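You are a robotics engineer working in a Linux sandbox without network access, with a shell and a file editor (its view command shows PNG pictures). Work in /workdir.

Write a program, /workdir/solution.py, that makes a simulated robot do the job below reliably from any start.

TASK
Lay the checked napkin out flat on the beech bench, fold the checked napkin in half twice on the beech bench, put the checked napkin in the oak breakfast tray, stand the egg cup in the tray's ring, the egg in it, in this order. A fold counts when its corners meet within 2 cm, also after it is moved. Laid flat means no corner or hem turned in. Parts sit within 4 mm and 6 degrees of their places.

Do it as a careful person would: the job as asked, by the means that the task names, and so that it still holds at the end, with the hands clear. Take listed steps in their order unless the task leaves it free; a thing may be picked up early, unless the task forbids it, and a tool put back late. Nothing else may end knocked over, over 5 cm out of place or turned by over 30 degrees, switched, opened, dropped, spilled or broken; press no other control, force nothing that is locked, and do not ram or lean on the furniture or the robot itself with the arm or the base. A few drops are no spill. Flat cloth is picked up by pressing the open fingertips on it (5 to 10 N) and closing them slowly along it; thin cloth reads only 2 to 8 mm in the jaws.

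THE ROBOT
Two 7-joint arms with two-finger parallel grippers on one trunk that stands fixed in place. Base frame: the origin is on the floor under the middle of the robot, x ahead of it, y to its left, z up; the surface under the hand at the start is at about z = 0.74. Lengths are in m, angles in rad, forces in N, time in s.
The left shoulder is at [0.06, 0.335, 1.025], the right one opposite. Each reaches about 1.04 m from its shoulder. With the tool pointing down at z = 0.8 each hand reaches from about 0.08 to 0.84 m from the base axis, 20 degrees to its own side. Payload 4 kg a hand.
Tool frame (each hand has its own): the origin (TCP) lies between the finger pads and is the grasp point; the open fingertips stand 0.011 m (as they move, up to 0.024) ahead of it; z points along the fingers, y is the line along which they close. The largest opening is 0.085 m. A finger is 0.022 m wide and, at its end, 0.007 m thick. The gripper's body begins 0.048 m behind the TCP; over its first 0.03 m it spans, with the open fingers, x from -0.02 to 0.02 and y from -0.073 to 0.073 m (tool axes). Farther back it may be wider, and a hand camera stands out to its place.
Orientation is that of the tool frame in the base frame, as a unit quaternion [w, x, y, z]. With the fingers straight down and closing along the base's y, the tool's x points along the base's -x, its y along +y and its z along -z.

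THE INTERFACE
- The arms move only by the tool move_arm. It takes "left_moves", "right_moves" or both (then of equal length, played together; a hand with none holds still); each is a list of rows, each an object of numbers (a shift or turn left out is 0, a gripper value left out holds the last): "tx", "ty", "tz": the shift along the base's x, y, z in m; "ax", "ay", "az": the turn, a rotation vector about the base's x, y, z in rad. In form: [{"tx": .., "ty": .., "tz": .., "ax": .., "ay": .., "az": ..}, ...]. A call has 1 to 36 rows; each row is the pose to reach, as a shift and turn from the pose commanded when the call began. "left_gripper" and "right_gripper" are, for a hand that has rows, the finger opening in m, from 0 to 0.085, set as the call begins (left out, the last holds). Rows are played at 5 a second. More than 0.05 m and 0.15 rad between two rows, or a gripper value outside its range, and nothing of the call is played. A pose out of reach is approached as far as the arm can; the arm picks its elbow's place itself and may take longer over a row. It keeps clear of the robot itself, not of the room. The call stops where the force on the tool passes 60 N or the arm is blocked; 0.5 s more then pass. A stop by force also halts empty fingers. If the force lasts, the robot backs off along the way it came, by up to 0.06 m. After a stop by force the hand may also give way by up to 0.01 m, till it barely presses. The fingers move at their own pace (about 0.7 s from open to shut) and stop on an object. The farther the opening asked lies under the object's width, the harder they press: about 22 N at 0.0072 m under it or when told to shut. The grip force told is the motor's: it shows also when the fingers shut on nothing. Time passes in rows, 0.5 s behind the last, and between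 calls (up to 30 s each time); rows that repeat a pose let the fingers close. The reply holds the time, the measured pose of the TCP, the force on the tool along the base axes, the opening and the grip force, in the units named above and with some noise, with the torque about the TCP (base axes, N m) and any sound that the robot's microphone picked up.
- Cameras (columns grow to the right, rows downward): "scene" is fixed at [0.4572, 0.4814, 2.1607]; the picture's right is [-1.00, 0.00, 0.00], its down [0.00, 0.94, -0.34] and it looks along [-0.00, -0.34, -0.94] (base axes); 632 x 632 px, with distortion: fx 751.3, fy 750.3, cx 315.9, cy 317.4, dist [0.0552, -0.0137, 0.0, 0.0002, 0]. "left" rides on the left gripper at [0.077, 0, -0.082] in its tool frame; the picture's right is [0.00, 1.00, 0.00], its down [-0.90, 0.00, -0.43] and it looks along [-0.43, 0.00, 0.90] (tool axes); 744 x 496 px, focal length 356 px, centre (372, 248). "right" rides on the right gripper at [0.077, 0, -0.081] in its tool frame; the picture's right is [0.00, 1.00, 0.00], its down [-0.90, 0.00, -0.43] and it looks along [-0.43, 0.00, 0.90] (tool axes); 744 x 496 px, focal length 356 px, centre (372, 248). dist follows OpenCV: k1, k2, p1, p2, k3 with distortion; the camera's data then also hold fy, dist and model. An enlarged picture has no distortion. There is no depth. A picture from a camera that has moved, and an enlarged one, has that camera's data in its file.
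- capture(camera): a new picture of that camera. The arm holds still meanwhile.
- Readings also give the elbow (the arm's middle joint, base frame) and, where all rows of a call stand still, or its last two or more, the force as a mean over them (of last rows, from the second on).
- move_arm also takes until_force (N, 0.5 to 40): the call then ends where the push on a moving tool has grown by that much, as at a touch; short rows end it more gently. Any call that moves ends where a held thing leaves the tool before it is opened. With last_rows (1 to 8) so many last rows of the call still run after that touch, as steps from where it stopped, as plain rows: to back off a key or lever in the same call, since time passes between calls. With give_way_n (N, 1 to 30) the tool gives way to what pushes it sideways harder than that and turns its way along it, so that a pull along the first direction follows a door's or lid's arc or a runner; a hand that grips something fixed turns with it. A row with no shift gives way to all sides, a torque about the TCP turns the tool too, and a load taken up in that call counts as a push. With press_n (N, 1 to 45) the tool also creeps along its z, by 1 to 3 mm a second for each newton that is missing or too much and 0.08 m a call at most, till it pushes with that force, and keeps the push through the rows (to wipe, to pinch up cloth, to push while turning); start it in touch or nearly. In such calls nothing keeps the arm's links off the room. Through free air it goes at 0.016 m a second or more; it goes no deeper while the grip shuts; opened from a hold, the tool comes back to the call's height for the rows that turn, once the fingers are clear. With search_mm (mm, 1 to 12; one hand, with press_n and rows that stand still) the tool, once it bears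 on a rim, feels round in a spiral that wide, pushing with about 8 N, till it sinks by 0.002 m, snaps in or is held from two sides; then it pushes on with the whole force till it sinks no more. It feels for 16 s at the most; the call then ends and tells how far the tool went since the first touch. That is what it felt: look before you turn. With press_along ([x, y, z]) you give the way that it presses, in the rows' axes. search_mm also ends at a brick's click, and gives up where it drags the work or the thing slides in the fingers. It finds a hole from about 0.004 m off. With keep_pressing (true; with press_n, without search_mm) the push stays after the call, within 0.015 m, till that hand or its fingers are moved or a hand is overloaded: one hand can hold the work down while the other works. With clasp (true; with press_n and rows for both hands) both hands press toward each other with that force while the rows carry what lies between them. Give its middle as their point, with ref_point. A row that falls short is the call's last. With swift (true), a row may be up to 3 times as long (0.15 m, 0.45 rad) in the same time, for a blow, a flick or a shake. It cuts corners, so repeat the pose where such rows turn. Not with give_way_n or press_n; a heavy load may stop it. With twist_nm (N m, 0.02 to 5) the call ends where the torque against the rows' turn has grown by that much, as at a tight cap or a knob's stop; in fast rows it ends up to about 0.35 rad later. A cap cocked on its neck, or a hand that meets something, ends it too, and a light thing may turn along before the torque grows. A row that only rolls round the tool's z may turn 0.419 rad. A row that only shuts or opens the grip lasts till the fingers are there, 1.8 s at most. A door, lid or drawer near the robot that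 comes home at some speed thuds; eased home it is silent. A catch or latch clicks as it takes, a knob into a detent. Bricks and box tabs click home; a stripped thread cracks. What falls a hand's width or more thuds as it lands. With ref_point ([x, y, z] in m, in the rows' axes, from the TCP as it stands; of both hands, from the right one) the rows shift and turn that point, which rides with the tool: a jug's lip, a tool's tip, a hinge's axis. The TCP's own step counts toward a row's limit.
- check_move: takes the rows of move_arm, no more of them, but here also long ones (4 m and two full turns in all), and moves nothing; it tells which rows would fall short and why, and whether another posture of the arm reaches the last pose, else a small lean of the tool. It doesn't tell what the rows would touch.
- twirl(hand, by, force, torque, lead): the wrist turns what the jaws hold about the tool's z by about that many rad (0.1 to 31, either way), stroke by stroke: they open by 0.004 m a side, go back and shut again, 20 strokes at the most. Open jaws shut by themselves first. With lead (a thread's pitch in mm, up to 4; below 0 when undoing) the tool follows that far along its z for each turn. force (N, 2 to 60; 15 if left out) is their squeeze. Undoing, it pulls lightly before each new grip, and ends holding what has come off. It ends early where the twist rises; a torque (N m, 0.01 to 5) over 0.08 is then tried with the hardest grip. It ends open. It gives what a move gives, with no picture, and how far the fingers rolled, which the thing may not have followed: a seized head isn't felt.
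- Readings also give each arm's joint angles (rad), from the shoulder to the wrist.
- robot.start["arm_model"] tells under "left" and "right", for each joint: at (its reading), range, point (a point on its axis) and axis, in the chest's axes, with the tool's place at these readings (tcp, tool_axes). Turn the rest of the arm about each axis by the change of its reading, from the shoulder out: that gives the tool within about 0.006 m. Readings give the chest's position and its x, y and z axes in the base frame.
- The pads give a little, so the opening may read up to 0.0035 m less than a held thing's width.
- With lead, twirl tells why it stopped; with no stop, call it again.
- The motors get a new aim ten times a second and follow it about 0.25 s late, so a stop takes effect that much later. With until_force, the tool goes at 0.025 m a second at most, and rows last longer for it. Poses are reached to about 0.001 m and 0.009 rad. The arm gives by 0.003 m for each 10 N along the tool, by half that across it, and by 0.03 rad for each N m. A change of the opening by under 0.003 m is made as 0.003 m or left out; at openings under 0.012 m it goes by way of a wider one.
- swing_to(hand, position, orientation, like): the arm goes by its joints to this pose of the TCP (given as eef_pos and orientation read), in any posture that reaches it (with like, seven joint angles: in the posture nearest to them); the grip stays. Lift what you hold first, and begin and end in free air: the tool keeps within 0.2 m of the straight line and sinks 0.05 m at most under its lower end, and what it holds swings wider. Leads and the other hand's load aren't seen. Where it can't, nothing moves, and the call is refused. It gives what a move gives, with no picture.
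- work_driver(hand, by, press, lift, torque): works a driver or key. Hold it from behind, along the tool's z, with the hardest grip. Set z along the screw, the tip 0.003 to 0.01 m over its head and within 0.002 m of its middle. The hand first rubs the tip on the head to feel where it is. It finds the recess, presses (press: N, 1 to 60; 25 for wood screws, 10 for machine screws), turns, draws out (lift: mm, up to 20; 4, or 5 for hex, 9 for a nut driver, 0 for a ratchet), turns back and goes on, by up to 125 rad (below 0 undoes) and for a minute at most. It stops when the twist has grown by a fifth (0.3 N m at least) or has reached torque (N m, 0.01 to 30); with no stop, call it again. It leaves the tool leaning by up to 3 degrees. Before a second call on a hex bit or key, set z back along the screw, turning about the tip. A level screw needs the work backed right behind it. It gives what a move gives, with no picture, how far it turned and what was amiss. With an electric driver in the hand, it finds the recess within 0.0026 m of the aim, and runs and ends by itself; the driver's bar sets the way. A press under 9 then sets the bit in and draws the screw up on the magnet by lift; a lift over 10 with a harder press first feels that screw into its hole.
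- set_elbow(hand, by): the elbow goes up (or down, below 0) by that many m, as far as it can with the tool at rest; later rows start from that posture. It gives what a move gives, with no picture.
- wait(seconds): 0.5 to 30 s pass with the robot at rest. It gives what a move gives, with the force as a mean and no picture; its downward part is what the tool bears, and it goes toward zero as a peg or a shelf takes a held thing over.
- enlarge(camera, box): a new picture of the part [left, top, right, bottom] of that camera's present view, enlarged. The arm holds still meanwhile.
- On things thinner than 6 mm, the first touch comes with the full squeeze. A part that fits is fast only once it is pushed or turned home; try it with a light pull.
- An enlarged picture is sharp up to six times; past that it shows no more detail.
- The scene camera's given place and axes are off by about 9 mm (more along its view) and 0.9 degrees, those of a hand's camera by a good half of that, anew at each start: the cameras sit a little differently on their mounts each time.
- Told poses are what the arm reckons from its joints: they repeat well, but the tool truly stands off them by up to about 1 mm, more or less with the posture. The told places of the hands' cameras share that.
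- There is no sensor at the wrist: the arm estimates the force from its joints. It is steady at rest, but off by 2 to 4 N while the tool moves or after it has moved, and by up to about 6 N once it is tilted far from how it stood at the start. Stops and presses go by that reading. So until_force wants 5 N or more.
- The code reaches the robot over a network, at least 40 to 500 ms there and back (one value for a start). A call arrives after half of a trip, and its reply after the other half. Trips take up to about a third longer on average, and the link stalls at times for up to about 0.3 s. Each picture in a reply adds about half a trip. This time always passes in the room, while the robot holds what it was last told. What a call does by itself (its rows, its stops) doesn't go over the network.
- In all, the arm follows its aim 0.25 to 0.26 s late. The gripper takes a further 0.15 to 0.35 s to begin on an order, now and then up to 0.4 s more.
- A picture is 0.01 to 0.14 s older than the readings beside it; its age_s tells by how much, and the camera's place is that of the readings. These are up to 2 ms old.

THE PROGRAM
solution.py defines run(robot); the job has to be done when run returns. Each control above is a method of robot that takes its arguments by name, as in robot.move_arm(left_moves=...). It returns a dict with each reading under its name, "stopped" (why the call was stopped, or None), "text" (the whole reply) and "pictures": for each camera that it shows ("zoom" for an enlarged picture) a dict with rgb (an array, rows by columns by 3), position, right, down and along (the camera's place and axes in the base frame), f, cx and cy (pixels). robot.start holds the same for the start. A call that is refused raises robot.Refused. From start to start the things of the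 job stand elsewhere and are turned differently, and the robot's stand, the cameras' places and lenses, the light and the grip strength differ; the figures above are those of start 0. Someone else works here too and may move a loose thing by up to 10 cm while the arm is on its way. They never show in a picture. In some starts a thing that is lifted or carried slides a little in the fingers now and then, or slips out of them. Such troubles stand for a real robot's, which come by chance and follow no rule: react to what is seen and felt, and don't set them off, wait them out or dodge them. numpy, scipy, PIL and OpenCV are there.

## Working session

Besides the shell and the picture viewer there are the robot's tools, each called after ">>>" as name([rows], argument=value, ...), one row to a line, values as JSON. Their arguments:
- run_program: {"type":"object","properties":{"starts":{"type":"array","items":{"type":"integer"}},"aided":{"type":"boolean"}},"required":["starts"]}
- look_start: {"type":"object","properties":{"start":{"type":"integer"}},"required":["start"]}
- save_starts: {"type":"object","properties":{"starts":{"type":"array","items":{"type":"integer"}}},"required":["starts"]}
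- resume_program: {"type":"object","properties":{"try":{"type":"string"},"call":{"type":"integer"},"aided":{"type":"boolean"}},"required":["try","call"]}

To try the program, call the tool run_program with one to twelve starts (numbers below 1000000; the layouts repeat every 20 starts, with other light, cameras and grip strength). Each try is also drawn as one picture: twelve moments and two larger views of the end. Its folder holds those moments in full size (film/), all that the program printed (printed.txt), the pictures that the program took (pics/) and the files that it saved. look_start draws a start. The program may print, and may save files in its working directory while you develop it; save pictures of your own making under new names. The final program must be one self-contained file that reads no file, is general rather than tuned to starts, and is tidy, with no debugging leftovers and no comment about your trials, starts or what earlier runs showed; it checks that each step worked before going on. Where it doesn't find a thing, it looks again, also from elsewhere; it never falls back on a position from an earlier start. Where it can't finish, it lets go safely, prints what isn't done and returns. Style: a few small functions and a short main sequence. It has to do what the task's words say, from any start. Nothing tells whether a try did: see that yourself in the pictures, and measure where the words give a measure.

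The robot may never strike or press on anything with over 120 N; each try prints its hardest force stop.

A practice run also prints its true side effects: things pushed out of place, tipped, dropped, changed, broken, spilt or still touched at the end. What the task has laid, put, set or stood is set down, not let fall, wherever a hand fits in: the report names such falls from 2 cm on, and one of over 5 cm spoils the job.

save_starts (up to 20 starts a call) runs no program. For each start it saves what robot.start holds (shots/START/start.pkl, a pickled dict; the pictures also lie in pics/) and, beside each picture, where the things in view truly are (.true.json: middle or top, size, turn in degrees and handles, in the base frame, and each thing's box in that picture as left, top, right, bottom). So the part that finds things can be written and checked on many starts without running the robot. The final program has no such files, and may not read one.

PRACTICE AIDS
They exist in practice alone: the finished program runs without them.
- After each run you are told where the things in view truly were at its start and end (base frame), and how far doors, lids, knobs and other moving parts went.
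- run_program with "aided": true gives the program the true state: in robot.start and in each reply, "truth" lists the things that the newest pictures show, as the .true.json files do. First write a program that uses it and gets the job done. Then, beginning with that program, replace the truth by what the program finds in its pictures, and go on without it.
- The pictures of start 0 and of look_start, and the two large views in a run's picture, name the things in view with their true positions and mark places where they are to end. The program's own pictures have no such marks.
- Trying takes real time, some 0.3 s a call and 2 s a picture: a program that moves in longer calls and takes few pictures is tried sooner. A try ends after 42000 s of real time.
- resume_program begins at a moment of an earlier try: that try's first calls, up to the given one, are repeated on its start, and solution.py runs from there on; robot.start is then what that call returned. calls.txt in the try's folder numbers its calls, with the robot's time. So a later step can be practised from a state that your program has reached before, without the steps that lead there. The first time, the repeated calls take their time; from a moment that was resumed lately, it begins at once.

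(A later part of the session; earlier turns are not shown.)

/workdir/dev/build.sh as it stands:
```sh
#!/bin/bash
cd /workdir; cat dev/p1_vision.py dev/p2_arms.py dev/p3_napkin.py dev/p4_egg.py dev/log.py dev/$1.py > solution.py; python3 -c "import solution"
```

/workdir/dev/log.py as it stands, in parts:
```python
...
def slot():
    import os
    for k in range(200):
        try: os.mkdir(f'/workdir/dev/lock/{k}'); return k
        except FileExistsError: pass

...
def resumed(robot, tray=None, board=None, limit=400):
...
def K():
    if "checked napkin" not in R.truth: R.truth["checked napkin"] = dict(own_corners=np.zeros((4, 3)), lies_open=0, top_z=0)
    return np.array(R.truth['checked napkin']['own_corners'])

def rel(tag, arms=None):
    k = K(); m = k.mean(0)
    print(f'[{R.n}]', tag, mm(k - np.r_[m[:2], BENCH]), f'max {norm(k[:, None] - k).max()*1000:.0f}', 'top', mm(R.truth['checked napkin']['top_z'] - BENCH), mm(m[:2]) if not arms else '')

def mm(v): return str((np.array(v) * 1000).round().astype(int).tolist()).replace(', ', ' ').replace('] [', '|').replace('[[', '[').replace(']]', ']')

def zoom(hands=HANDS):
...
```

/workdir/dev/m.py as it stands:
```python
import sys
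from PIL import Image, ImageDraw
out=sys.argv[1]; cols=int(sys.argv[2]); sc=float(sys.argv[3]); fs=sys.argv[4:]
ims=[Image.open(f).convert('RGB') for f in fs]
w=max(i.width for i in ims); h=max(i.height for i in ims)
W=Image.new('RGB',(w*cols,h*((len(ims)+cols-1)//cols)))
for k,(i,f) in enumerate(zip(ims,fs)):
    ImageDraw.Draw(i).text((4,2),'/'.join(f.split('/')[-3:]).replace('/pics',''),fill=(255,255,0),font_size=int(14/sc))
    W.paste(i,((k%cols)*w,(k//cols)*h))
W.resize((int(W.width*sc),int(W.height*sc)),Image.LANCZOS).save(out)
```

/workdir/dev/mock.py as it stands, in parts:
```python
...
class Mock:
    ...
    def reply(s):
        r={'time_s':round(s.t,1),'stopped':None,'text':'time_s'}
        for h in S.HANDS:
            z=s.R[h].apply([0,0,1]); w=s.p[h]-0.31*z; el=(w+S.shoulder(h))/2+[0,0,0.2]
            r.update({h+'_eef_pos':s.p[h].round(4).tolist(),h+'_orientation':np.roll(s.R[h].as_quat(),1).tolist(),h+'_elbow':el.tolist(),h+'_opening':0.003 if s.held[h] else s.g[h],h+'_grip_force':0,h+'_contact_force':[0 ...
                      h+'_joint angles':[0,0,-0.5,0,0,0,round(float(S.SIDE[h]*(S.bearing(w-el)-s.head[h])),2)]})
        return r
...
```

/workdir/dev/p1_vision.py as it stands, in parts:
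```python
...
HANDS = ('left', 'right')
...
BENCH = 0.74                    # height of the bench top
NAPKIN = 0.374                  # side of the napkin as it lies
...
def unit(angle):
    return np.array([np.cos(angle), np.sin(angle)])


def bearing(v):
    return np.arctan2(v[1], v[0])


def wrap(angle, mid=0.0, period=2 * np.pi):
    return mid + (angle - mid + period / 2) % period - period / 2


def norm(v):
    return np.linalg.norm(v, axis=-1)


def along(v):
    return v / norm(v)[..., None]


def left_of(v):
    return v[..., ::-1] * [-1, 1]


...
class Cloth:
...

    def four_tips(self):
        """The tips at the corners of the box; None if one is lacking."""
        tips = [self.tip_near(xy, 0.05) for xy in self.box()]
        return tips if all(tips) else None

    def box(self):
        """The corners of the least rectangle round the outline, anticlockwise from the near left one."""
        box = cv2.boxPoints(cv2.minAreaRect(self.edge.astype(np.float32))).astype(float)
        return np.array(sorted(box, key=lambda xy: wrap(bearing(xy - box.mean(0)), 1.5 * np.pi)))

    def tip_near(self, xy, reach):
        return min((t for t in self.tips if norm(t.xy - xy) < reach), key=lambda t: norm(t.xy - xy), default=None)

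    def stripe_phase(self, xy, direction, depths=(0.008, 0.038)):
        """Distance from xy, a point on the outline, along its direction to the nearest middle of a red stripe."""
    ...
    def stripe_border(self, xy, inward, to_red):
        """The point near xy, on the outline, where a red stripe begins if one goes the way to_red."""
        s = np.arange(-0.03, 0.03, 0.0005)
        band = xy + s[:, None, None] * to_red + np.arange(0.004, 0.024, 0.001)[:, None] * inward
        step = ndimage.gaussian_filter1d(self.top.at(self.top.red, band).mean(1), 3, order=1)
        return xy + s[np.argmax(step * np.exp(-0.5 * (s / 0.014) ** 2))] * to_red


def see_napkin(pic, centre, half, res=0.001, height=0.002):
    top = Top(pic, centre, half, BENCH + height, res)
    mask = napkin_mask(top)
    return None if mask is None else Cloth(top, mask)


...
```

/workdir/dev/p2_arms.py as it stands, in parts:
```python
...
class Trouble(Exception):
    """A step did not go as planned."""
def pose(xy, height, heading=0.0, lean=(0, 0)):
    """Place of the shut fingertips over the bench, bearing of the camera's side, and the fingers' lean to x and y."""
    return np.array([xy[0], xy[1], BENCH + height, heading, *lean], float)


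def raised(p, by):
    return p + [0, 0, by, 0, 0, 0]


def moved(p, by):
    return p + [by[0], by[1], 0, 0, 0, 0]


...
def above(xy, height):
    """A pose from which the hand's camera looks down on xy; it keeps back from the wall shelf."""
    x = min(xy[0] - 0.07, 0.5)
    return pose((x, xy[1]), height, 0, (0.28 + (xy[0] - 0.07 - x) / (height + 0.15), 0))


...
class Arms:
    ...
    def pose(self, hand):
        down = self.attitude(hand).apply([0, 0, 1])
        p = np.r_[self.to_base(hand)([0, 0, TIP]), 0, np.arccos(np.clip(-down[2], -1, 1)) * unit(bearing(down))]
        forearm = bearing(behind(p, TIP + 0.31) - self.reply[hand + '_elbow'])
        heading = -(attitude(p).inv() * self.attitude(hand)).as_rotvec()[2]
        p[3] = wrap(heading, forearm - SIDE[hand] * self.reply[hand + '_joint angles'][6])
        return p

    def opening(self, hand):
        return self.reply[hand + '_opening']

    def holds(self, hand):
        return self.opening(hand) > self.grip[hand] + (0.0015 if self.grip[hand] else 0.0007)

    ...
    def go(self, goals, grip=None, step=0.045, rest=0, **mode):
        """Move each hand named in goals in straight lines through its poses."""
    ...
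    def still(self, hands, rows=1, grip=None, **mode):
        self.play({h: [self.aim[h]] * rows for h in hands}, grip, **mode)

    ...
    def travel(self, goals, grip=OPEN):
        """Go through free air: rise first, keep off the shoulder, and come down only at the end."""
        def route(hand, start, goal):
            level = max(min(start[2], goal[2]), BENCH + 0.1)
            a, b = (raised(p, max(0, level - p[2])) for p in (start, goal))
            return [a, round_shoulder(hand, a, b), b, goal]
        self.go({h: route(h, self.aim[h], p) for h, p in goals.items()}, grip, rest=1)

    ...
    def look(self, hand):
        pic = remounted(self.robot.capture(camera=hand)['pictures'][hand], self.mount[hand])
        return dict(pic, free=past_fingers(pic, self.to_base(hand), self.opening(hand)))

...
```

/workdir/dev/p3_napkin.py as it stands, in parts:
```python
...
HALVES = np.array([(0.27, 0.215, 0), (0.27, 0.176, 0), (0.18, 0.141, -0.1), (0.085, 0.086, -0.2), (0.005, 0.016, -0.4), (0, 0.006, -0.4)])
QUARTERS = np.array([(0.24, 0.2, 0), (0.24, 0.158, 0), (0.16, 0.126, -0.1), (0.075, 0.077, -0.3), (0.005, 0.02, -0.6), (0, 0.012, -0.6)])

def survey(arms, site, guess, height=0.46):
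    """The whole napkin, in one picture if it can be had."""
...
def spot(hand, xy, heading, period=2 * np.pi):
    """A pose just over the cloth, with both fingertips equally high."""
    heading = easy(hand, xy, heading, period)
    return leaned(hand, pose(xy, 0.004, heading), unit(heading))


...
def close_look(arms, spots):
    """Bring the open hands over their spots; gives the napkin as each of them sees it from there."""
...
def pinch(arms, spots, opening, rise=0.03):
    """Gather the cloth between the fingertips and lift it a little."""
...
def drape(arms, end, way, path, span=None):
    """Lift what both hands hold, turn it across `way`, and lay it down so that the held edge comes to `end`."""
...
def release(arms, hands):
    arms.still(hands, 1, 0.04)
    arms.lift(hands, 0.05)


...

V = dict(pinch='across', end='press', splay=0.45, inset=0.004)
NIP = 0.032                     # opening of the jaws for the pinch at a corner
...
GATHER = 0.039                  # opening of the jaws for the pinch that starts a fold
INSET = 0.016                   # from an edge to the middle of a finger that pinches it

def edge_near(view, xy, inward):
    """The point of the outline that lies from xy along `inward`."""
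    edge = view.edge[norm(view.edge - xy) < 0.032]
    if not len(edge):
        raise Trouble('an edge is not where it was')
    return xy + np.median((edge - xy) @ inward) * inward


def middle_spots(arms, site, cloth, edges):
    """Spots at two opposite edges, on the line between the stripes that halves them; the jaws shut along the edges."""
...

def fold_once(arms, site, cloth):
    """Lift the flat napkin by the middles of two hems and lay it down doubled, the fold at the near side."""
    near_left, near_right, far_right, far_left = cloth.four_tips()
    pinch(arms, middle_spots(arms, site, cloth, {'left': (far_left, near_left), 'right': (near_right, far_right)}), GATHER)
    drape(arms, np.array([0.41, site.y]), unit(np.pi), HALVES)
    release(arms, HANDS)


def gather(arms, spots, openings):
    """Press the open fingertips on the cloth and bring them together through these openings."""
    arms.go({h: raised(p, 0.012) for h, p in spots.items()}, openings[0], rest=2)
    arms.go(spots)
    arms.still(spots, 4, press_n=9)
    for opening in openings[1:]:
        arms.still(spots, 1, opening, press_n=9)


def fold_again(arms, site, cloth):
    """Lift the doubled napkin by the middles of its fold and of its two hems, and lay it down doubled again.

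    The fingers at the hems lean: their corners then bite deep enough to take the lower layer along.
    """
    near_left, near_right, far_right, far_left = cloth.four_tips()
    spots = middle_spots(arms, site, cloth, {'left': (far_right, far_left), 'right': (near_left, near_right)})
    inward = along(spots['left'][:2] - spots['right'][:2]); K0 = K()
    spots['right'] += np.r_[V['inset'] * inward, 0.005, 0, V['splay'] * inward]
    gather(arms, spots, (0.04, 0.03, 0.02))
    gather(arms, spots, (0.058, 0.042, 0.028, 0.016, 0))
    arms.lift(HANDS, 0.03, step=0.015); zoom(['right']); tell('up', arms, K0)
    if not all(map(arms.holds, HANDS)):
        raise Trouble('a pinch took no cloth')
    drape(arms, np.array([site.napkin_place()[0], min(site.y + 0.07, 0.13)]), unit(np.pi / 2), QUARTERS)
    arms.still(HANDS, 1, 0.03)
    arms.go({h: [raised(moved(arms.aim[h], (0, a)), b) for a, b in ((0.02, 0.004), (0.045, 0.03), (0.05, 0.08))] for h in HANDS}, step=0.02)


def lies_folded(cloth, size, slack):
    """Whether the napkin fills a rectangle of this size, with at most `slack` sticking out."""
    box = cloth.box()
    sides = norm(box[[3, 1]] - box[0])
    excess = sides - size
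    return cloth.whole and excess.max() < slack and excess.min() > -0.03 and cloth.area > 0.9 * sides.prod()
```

View /tmp/a.png

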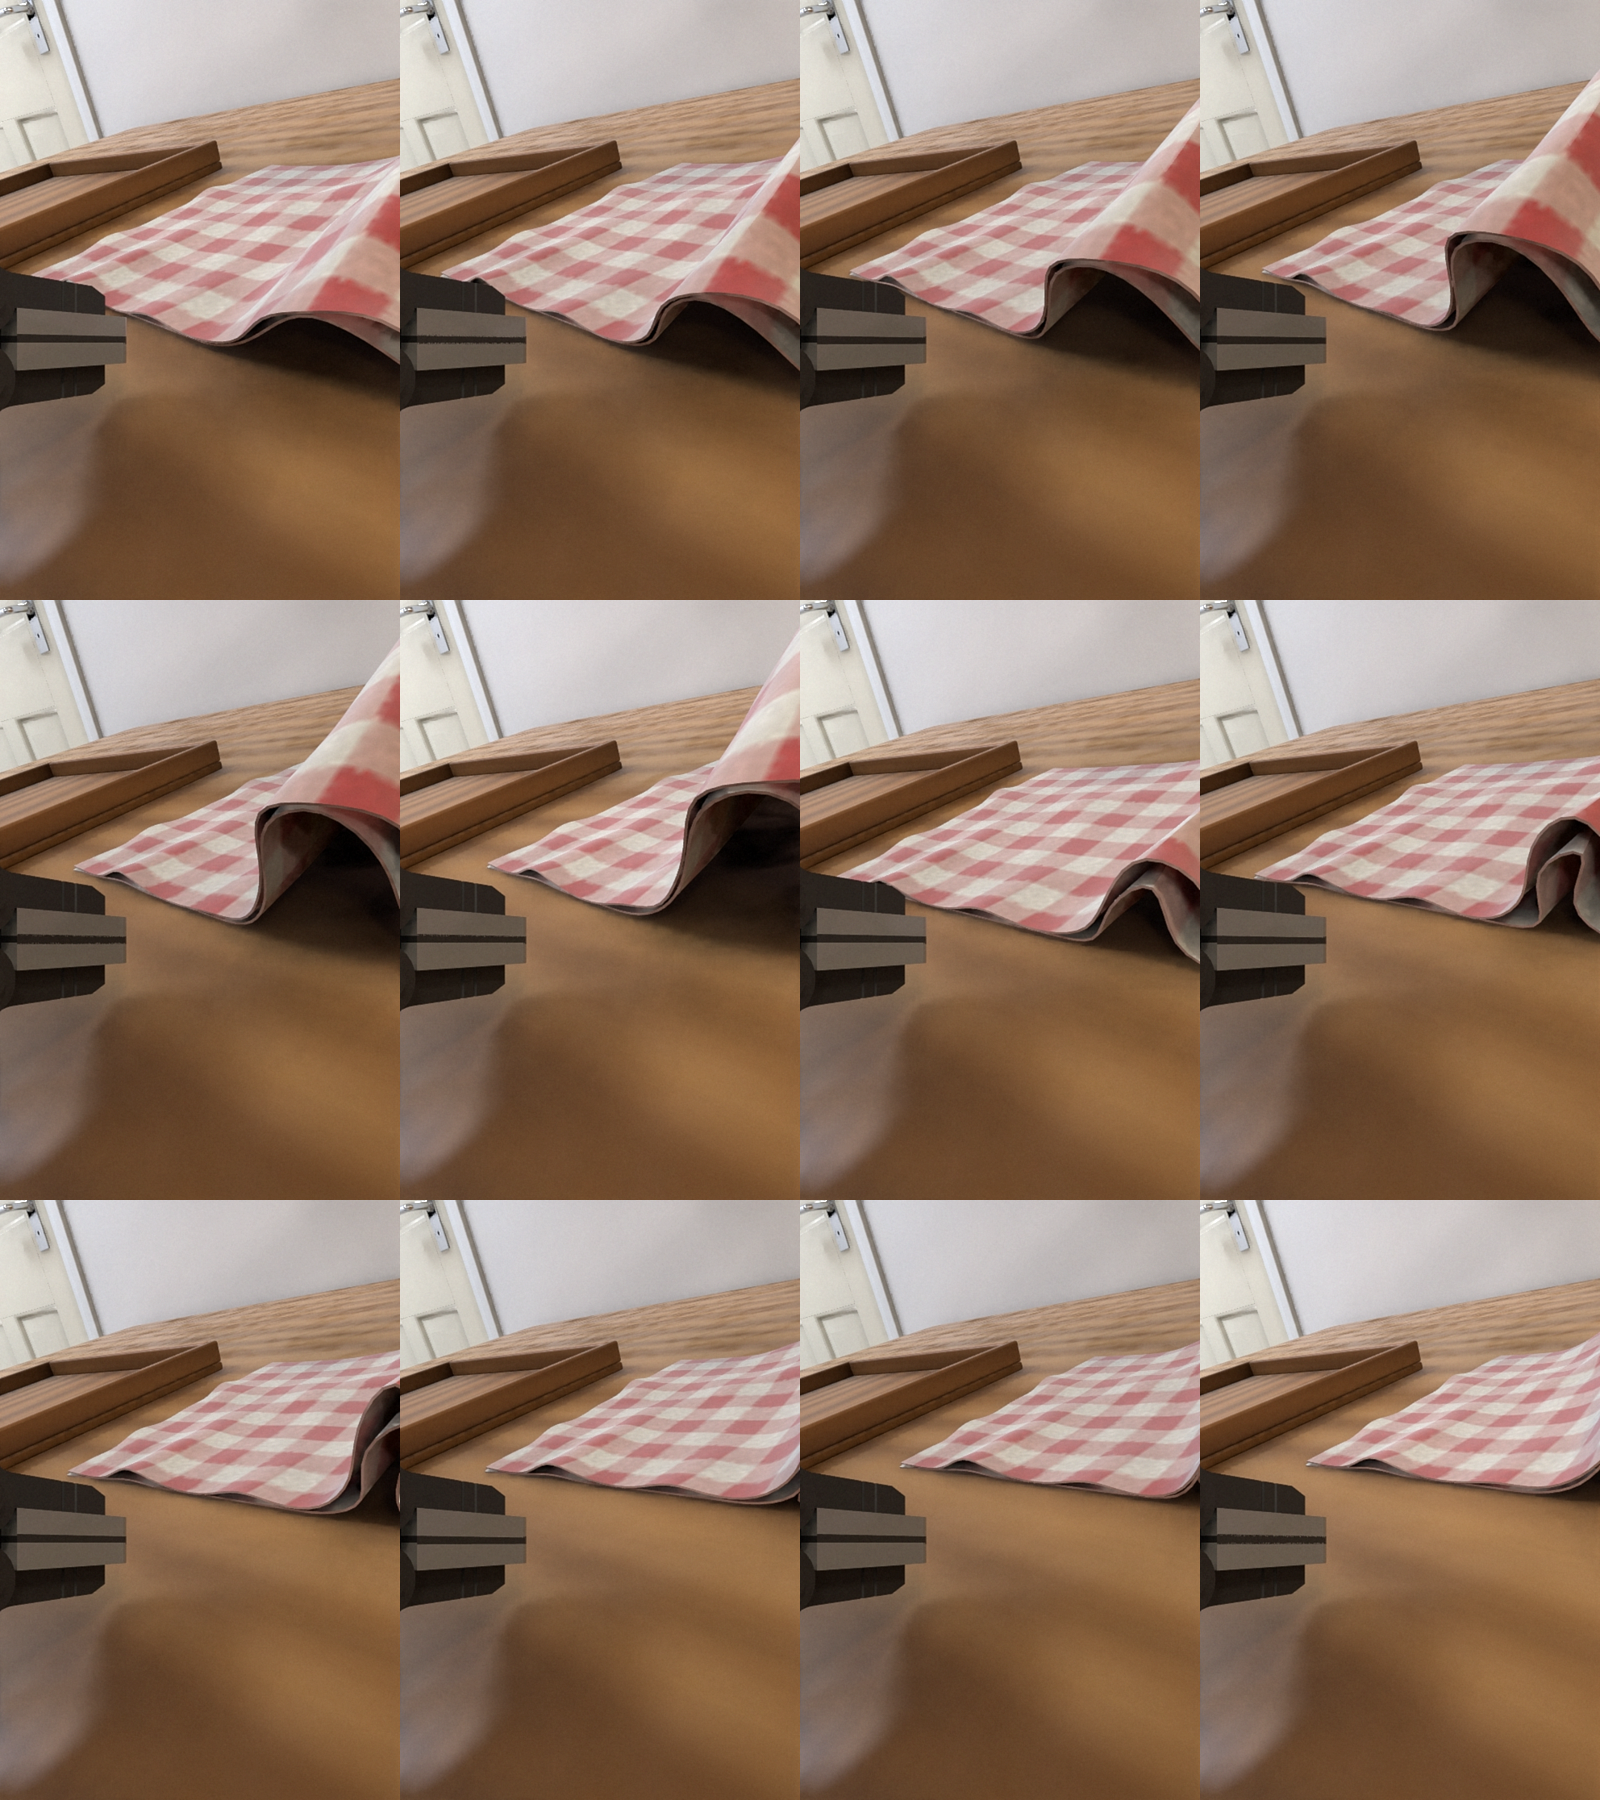

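```bash
cd /workdir; rm -rf dev/lock; mkdir dev/lock; sed -i 's/np.arange(0.004, 0.024, 0.001)\[:, None\] \* inward/np.arange(0.003, 0.018, 0.001)[:, None] * inward/' dev/p1_vision.py; cat > dev/x24.py <<'E'

def run(robot):
    arms, site = resumed(robot); v = slot()
    cloth = survey(arms, site, np.array([0.5, site.y]), 0.36)
    nl, nr, fr, fl = cloth.four_tips(); K0 = K(); rel('fold 1')
    b, e = along(fl.xy - fr.xy), along(fr.xy - nr.xy)
    c, m = (fl.xy + fr.xy) / 2, (nl.xy + nr.xy) / 2
    to_red = np.sign(cloth.stripe_phase(m, -b)) * -b
    p = spot('left', c - 0.016 * e, bearing(e))
    view = close_look(arms, {'left': p})['left']
    p[:2] = view.stripe_border(edge_near(view, p[:2], -e), -e, to_red) - INSET * e
    print('C', mm(p[:2] - c))
    arms.travel({'right': pose(m - 0.05 * e, 0.1, 0)})
    pinch(arms, {'left': p}, 0.04, 0.008)
    arms.go({'left': pose(p, 0.065, p[3], p[4:])}, step=0.015, rest=1)
    view = see_napkin(arms.look('right'), m + 0.03 * e, 0.1, height=0.03)
    xy = view.edge[np.argmin(norm(view.edge - m))]
    xy = m + ((xy - m) @ e) * e
    xy = view.stripe_border(xy, e, to_red)
    print('M', mm(xy - m), mm(K() - K0))
    lean = 1.0; head = bearing(-b)
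    g = pose(xy + 0.022 * e, 0.029, head, lean * e)
    arms.go({'right': [raised(moved(g, -0.03 * e), 0.04), raised(moved(g, -0.028 * e), 0.003)]}, 0.045, rest=1); arms.look('right')
    arms.go({'right': g}, step=0.012, rest=1); arms.look('right'); print('in', mm(K() - K0), arms.reply['right_contact_force'])
    arms.still(['right'], 3, 0.0); arms.look('right'); print('shut', mm(K() - K0), arms.opening('right'))
    span = 0.148; xm, end = 0.49, 0.1
    def both(ahead, h, ll, roll, dy=0.0, dh=0.015, lr=1.0):
        return {'left': pose((xm + span, end - ahead), h, 0, (0, ll)), 'right': pose((xm, end - ahead + dy), h + dh, -np.pi / 2 + roll, (lr, 0))}
    up = {h: raised(arms.aim[h], BENCH + {'left': 0.11, 'right': 0.11}[h] - arms.aim[h][2]) for h in HANDS}
    path = [both(0.16, 0.19, 0, 0), both(0.22, 0.2, 0, 0)]
    arms.go({h: [up[h]] + [q[h] for q in path] for h in HANDS}, step=0.03, rest=3)
    arms.look('right'); rel('hangs', arms)
    path = [both(0.22, 0.158, 0, 0.2), both(0.155, 0.126, -0.1, 0.6), both(0.085, 0.077, -0.3, 1.1, 0.003, 0.012), both(0.025, 0.02, -0.6, 1.57, 0.008, 0.004, 1.1), both(0, 0.012, -0.6, 1.57, 0.008, 0.003, 1.1)]
    arms.go({h: [q[h] for q in path] for h in HANDS}, step=0.025, rest=1)
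    arms.look('right'); rel('down')
    arms.still(['right'], 2, 0.01)
    arms.go({'right': [moved(arms.aim['right'], (-0.03, 0)), raised(moved(arms.aim['right'], (-0.035, 0)), 0.04)]}, step=0.012)
    arms.look('right'); rel('out')
    arms.still(['left'], 1, 0.03)
    arms.go({'left': [raised(moved(arms.aim['left'], (0, a)), b) for a, b in ((0.02, 0.004), (0.045, 0.03), (0.05, 0.08))]}, step=0.02)
    survey(arms, site, np.array([xm + 0.08, end - 0.08]), 0.26); rel('fold 2')
E
dev/build.sh x24
```

```text
(no output)
```

>>> resume_program(try="079_start100", call=121, aided=true)

```text
start 100: the program crashed; ended at 291 s after 18 calls; force stops 0; side effects: napkin is still touched; picture: runs/118_start100/film.png
truly, at the start (base frame, m): checked napkin middle [0.657, -0.38, 0.758], its own corners [[0.707, -0.352, 0.74], [0.75, -0.432, 0.742], [0.629, -0.442, 0.74], [0.566, -0.248, 0.741]], 27% lying open; beech bench top [0.685, 0.14, 0.74], turned -90.0 degrees; oak breakfast tray top [0.543, 0.32, 0.746], turned -90.0 degrees; egg cup middle [0.405, -0.386, 0.771], turned 0.0 degrees; boiled egg middle [0.405, -0.296, 0.777], turned 0.0 degrees; egg board middle [0.405, -0.341, 0.752], turned 0.0 degrees; oak breakfast tray middle [0.505, 0.32, 0.751], turned -90.0 degrees
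truly, at the end (base frame, m): checked napkin middle [0.565, -0.023, 0.754], its own corners [[0.491, -0.194, 0.747], [0.488, 0.145, 0.743], [0.488, 0.147, 0.741], [0.492, -0.196, 0.743]], 43% lying open; beech bench top [0.685, 0.14, 0.74], turned -90.0 degrees; oak breakfast tray top [0.543, 0.32, 0.746], turned -90.0 degrees; egg cup middle [0.405, -0.386, 0.771], turned 0.0 degrees; boiled egg middle [0.405, -0.296, 0.777], turned 0.0 degrees; egg board middle [0.405, -0.341, 0.752], turned 0.0 degrees; oak breakfast tray middle [0.505, 0.32, 0.751], turned -90.0 degrees
[5] t=264 seen 0.50 [5] fold 1 [1 -186 6|-1 187 2|-1 188 1|1 -188 2] max 376 top 7 [460 -27]
C [-20 3]
M [2 0] [31 19 1|29 -15 1|29 -14 0|32 19 1]
  [18] ['go']  ["right hand out of reach, approached as far as the arm can: row 13 (row 13: the arm would meet the robot's body; short by 0.003 m and 0.087 rad)"]
Traceback (most recent call last):
  File "solution.py", line 1158, in run
    arms.go({'right': [raised(moved(g, -0.03 * e), 0.04), raised(moved(g, -0.028 * e), 0.003)]}, 0.045, rest=1); arms.look('right')
    ~~~~~~~^^^^^^^^^^^^^^^^^^^^^^^^^^^^^^^^^^^^^^^^^^^^^^^^^^^^^^^^^^^^^^^^^^^^^^^^^^^^^^^^^^^^^^^^^^^^^^^^^^^^
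  File "solution.py", line 496, in go
    self.play({h: np.stack([np.interp(times, marks, k) for k in way.T], 1) for h, way in ways.items()}, grip, **mode)
    ~~~~~~~~~^^^^^^^^^^^^^^^^^^^^^^^^^^^^^^^^^^^^^^^^^^^^^^^^^^^^^^^^^^^^^^^^^^^^^^^^^^^^^^^^^^^^^^^^^^^^^^^^^^^^^^^^
  File "solution.py", line 486, in play
    raise Trouble('a hand fell short of its place')
<run_path>.Trouble: a hand fell short of its place
```

```bash
cd /workdir; D=$(ls -d runs/* | tail -1); python3 dev/m.py /tmp/a.png 3 0.65 $(ls $D/pics/*.png | tail -9)
```

```text
(no output)
```

View /tmp/a.png

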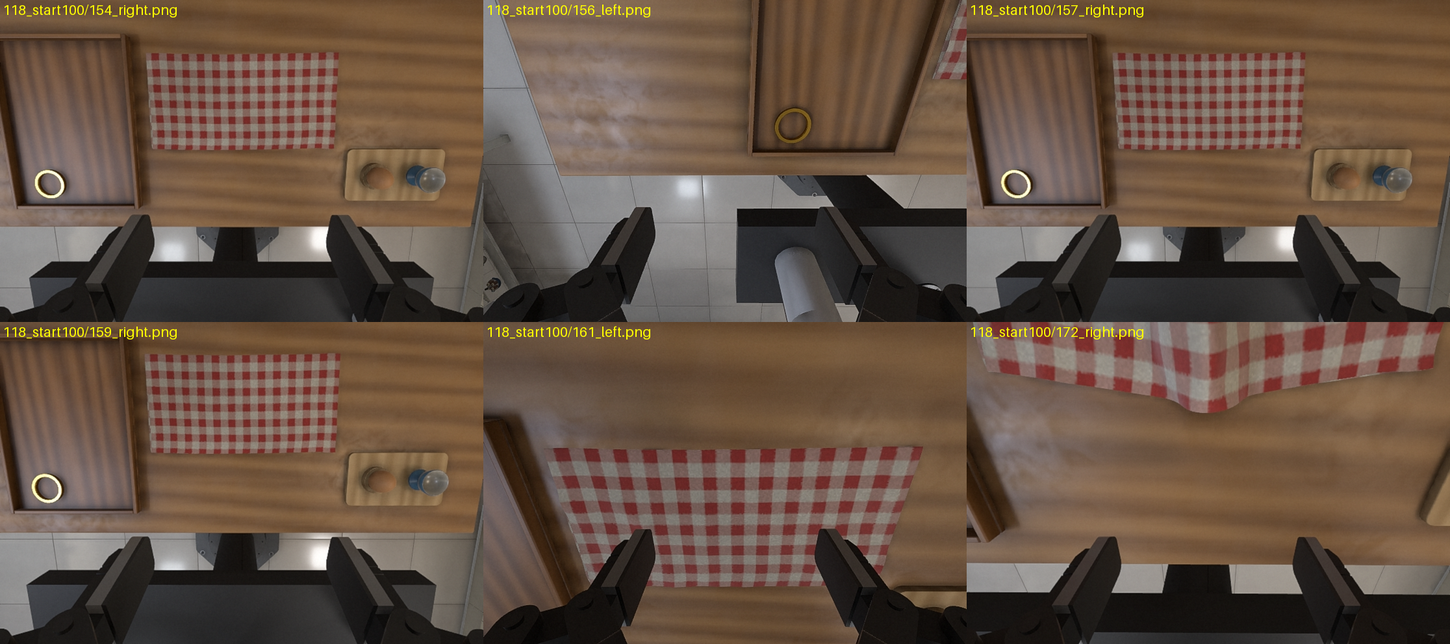

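```bash
cd /workdir; cat dev/kin.py | head -60; tail -2 runs/118_start100/log.txt | cut -c1-400
```

```text
import numpy as np
from scipy.spatial.transform import Rotation as Rot
CHEST=np.array([0,0,1.025])
def fk(m,q):
    R=np.eye(3); t=np.zeros(3); pts=[]; axs=[]
    for a,p,q0,qi in zip(np.array(m['axis']),np.array(m['point']),m['at'],q):
        pts.append(R@p+t); axs.append(R@a)
        Q=Rot.from_rotvec(a/np.linalg.norm(a)*(qi-q0)).as_matrix()
        t=t+R@(p-Q@p); R=R@Q
    return R@m['tcp']+t+CHEST, R@np.array(m['tool_axes']).T, np.array(pts)+CHEST, np.array(axs)
def ik(m,p,R,q,pref=None,it=100):
    q=np.array(q,float); lo,hi=np.array(m['range']).T
    for _ in range(it):
        p0,R0,pts,axs=fk(m,q)
        e=np.r_[p-p0,0.3*Rot.from_matrix(R.as_matrix()@R0.T).as_rotvec()]
        J=np.r_[np.cross(axs,p0-pts).T,0.3*axs.T]
        Ji=J.T@np.linalg.inv(J@J.T+1e-4*np.eye(6))
        dq=Ji@e
        if pref is not None: dq+=0.2*(np.eye(7)-Ji@J)@((pref-q)*[1,0,1,0,1,0,0])*(_<it-15)
        q=np.clip(q+dq*min(1,0.3/max(1e-9,abs(dq).max())),lo,hi)
    return q,np.linalg.norm(e),pts
def tool(heading,lean=0.0,toward=0.0):
    R=Rot.from_euler('z',heading)*Rot.from_quat([1,0,0,0])
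    return Rot.from_rotvec(lean*np.array([np.sin(toward),-np.cos(toward),0]))*R
if __name__=='__main__':
    import pickle
    np.set_printoptions(precision=2,suppress=True,linewidth=160)
    d=pickle.load(open('shots/0/start.pkl','rb')); M=d['arm_model']
    for h,s in (('right',-1),('left',1)):
        m=M[h]; q0=np.array(m['at']); q0[6]=0
        pref=np.array([0,0,-0.5,0,0.3,0,0])
        for p,R in [((0.45,s*0.25,1.05),tool(0)),((0.45,s*0.25,1.05),tool(-s*np.pi/2)),((0.45,s*0.25,1.05),tool(s*np.pi/2)),((0.55,s*0.1,1.3),tool(0,0.8,-s*0.5)),((0.55,-s*0.1,1.3),tool(0,0.8,-s*0.7)),((0.55,-s*0.2,1.3),tool(0,1.0,-s*0.9)),((0.68,s*0.03,0.765),tool(0)),((0.35,-s*0.25,0.765),tool(0)),((0.36,-s*0.42,0.79),tool(0)),((0.4,-s*0.53,0.79),tool(0,0.6,-s*1.2))]:
            q,e,pts=ik(m,np.array(p),R,q0,pref)
            print(h,p,q,round(e,4),'elbow',pts[3],'wrist',pts[5])
[18] go t=291.0 real=85 {'right_moves': 20, 'right_gripper': 0.045}  l [0.6272, -0.0224, 0.828] F[1.0, 0.0, -1.2] o0.0041 g6.1 q7 -0.646 | r [0.4239, -0.0262, 0.8387] F[0.4, -0.8, 2.3] o0.0451 g0.0 q7 -2.869["right hand out of reach, approached as far as the arm can: row 13 (row 13: the arm would meet the robot's body; short by 0.003 m and 0.087 rad)"]
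      NAPKIN [[491, -194, 747], [488, 145, 743], [488, 147, 741], [492, -196, 743]] 0.43 0.818
```

View /workdir/runs/118_start100/film/11_291s.png

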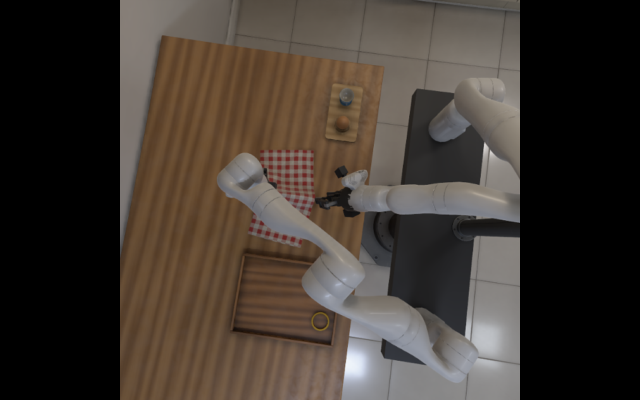

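```bash
cd /workdir; rm -rf dev/lock; mkdir dev/lock; cp dev/p3_napkin.py dev/p3_v4.py; python3 - <<'E'
s=open('dev/p1_vision.py').read()
s=s.replace('''    def four_tips(self):
        """The tips at the corners of the box; None if one is lacking."""
        tips = [self.tip_near(xy, 0.05) for xy in self.box()]''','''    def four_tips(self, facing=0.0):
        """The tips at the corners of the box; None if one is lacking."""
        tips = [self.tip_near(xy, 0.05) for xy in self.box(facing)]''')
s=s.replace('''    def box(self):
        """The corners of the least rectangle round the outline, anticlockwise from the near left one."""''','''    def box(self, facing=0.0):
        """The corners of the least rectangle round the outline, anticlockwise from the near left one."""''')
s=s.replace("wrap(bearing(xy - box.mean(0)), 1.5 * np.pi)","wrap(bearing(xy - box.mean(0)) - facing, 1.5 * np.pi)")
open('dev/p1_vision.py','w').write(s)
s=open('dev/p3_napkin.py').read()
a=s.index('def fold_once'); b=s.index('def lies_folded')
s=s[:a]+'''def fold_once(arms, site, cloth):
    """Lift the flat napkin by the middles of two hems and lay it down doubled, its fold to the far left."""
    near_left, near_right, far_right, far_left = cloth.four_tips()
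    pinch(arms, middle_spots(arms, site, cloth, {'left': (far_left, near_left), 'right': (near_right, far_right)}), GATHER)
    drape(arms, np.array([0.62, site.y + 0.055]), unit(ASLANT), HALVES)
    release(arms, HANDS)


def raise_arch(arms, cloth):
    """Lift the middle of the fold with the left hand, which raises both hems opposite into an arch.

    Gives the middle of those hems, on top of the arch, and the direction into it.
    """
    near_left, near_right, far_right, far_left = (tip.xy for tip in cloth.four_tips(ASLANT))
    way = along(near_right + far_right - near_left - far_left)
    hems, fold, inward = (near_left + near_right) / 2, (far_left + far_right) / 2, left_of(way)
    to_red = np.sign(cloth.stripe_phase(hems, way) - cloth.stripe_phase(fold, -way)) * way
    p = spot('left', fold - INSET * inward, bearing(inward))
    arms.travel({'left': raised(p, 0.11), 'right': pose(hems - 0.05 * inward, 0.1, bearing(inward))})
    view = close_look(arms, {'left': p})['left']
    p[:2] = view.stripe_border(edge_near(view, p[:2], -inward), -inward, to_red) - INSET * inward
    pinch(arms, {'left': p}, GATHER, 0.008)
    arms.go({'left': pose(p, 0.065, p[3], p[4:])}, step=0.015, rest=1)
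    hems = p[:2] - (NAPKIN / 2 - INSET) * inward
    view = see_napkin(arms.look('right'), hems, 0.1, height=0.03)
    if view is None or not arms.holds('left'):
        raise Trouble('the napkin slipped')
    crown = view.edge[np.argmin(norm(view.edge - hems + 0.03 * inward))]
    out = view.stripe_border(hems + (crown - hems) @ inward * inward, inward, to_red)
    print('M', mm([(out - hems) @ inward, (out - hems) @ -way]), end=' ')
    return out, inward


def clamp_arch(arms, xy, inward):
    """Put one finger of the right hand into the arch and shut the other on it from above."""
    p = pose(xy + 0.022 * inward + V['off'] * left_of(inward), 0.029, bearing(inward) - np.pi / 2, inward)
    before = moved(p, -0.03 * inward)
    arms.go({'right': [raised(before, 0.04), raised(before, 0.003)]}, 0.045, rest=1)
    arms.go({'right': p}, step=0.012, rest=1)
    arms.still(['right'], 3, 0.0)
    if not arms.holds('right'):
        raise Trouble('the hems are not in the jaws')


def fold_again(arms, site, cloth):
    """Lift the doubled napkin by the middles of its fold and of its hems, and lay it down doubled again."""
    clamp_arch(arms, *raise_arch(arms, cloth))
    across, end = unit(V['yaw']), np.array([0.52, site.y + 0.08])
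    way = left_of(across)
    ways = {h: [raised(p, BENCH + 0.11 - p[2])] for h, p in arms.aim.items()}
    for ahead, height, lean, roll in QUARTERS:
        xy = end - ahead * way
        ways['left'].append(pose(xy + 0.147 * across, height, V['yaw'], lean * way))
        ways['right'].append(pose(xy + 0.008 * roll * way, height + 0.015 - 0.012 * roll, V['yaw'] + (roll - 1) * np.pi / 2, across))
    arms.go({h: w[:2] for h, w in ways.items()}, step=0.03, rest=3)
    if not all(map(arms.holds, HANDS)):
        raise Trouble('the napkin slipped')
    arms.look('right'); rel('hangs', arms)
    arms.go({h: w[2:] for h, w in ways.items()}, step=0.025, rest=1)
    arms.look('right'); rel('down', arms)
    arms.still(['right'], 2, 0.01)
    arms.go({'right': [raised(moved(arms.aim['right'], -back * across), up) for back, up in ((0.03, 0), (0.035, 0.04))]}, step=0.012)
    arms.look('right'); rel('out', arms)
    arms.still(['left'], 1, 0.03)
    arms.go({'left': [raised(moved(arms.aim['left'], on * way), up) for on, up in ((0.02, 0.004), (0.045, 0.03), (0.05, 0.08))]}, step=0.02)


'''+s[b:]
s=s.replace("QUARTERS = np.array([(0.24, 0.2, 0), (0.24, 0.158, 0), (0.16, 0.126, -0.1), (0.075, 0.077, -0.3), (0.005, 0.02, -0.6), (0, 0.012, -0.6)])",
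"QUARTERS = [(0.23, 0.2, 0, 0), (0.23, 0.158, 0, 0.1), (0.16, 0.126, -0.1, 0.4), (0.085, 0.077, -0.3, 0.7), (0.025, 0.02, -0.6, 1), (0, 0.012, -0.6, 1)]")
s=s.replace("inset=0.004)","yaw=0.45, off=0.0)")
s=s.replace("INSET = 0.016 ","ASLANT = 0.95                   # bearing from the hems of the doubled napkin to its fold\nINSET = 0.016 ")
open('dev/p3_napkin.py','w').write(s)
s=open('dev/log.py').read()
s=s.replace('''    k = K(); m = k.mean(0)
''','''    k = K(); m = k.mean(0)
    if arms or norm(k[:, None] - k).max() < 0.1:
        c = np.array(R.truth['checked napkin'].get('centre', m)); d = along(c[:2] - m[:2]); a = bearing(d) + np.pi / 4
        k = (k - m) @ np.array([[*unit(a), 0], [*left_of(unit(a)), 0], [0, 0, 1]]).T + m
''')
open('dev/log.py','w').write(s)
E
cat > dev/x24.py <<'E'

def run(robot):
    arms, site = resumed(robot); v = slot()
    cloth = survey(arms, site, site.middle)
    if cloth.area > 0.7 * NAPKIN ** 2:
        fold_once(arms, site, cloth)
        cloth = survey(arms, site, np.array([0.56, site.y]), 0.4)
    rel('fold 1')
    fold_again(arms, site, cloth)
    survey(arms, site, np.array([0.62, site.y + 0.03]), 0.26); rel('fold 2')
E
dev/build.sh x24; grep -o '"[a-z_]*":' shots/0/*scene.true.json shots/0/pics/*scene.true.json 2>/dev/null | sort | uniq | head -20
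```

```text
shots/0/pics/000_scene.true.json:"box":
shots/0/pics/000_scene.true.json:"centre":
shots/0/pics/000_scene.true.json:"corners":
shots/0/pics/000_scene.true.json:"foot_top_z":
shots/0/pics/000_scene.true.json:"lies_open":
shots/0/pics/000_scene.true.json:"name":
shots/0/pics/000_scene.true.json:"own_corners":
shots/0/pics/000_scene.true.json:"size":
shots/0/pics/000_scene.true.json:"things":
shots/0/pics/000_scene.true.json:"tilt":
shots/0/pics/000_scene.true.json:"time_s":
shots/0/pics/000_scene.true.json:"top":
shots/0/pics/000_scene.true.json:"top_z":
shots/0/pics/000_scene.true.json:"yaw":
```

>>> resume_program(try="065_start100", call=100, aided=true)

```text
start 100: the program crashed; ended at 292 s after 38 calls; force stops 0; side effects: napkin is still touched; picture: runs/119_start100/film.png
truly, at the start (base frame, m): checked napkin middle [0.657, -0.38, 0.758], its own corners [[0.707, -0.352, 0.74], [0.75, -0.432, 0.742], [0.629, -0.442, 0.74], [0.566, -0.248, 0.741]], 27% lying open; beech bench top [0.685, 0.14, 0.74], turned -90.0 degrees; oak breakfast tray top [0.543, 0.32, 0.746], turned -90.0 degrees; egg cup middle [0.405, -0.386, 0.771], turned 0.0 degrees; boiled egg middle [0.405, -0.296, 0.777], turned 0.0 degrees; egg board middle [0.405, -0.341, 0.752], turned 0.0 degrees; oak breakfast tray middle [0.505, 0.32, 0.751], turned -90.0 degrees
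truly, at the end (base frame, m): checked napkin middle [0.583, -0.023, 0.752], its own corners [[0.685, -0.184, 0.746], [0.399, 0.017, 0.742], [0.395, 0.017, 0.741], [0.688, -0.186, 0.744]], 45% lying open; beech bench top [0.685, 0.14, 0.74], turned -90.0 degrees; oak breakfast tray top [0.543, 0.32, 0.746], turned -90.0 degrees; egg cup middle [0.405, -0.386, 0.771], turned 0.0 degrees; egg board middle [0.405, -0.341, 0.752], turned 0.0 degrees; oak breakfast tray middle [0.505, 0.32, 0.751], turned -90.0 degrees
[5] t=227 seen 0.99 m0.83 [369 378 375 372] h0.78 | 1.0 [377 370 375 374] 0.745 [23] t=264 seen 0.50 [23] fold 1 [153 -110 5|-152 109 2|-153 109 1|154 -109 2] max 377 top 11 [522 -111]
M [14 12] Traceback (most recent call last):
  File "<frozen runpy>", line 203, in _run_module_as_main
  File "<frozen runpy>", line 88, in _run_code
  File "solution.py", line 1179, in run
    fold_again(arms, site, cloth)
    ~~~~~~~~~~^^^^^^^^^^^^^^^^^^^
  File "solution.py", line 917, in fold_again
    clamp_arch(arms, *raise_arch(arms, cloth))
    ~~~~~~~~~~^^^^^^^^^^^^^^^^^^^^^^^^^^^^^^^^
  File "solution.py", line 912, in clamp_arch
    raise Trouble('the hems are not in the jaws')
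<run_path>.Trouble: the hems are not in the jaws
```

```bash
cd /workdir; D=$(ls -d runs/* | tail -1); python3 dev/m.py /tmp/a.png 3 0.65 $(ls $D/pics/*.png | tail -9)
```

```text
(no output)
```

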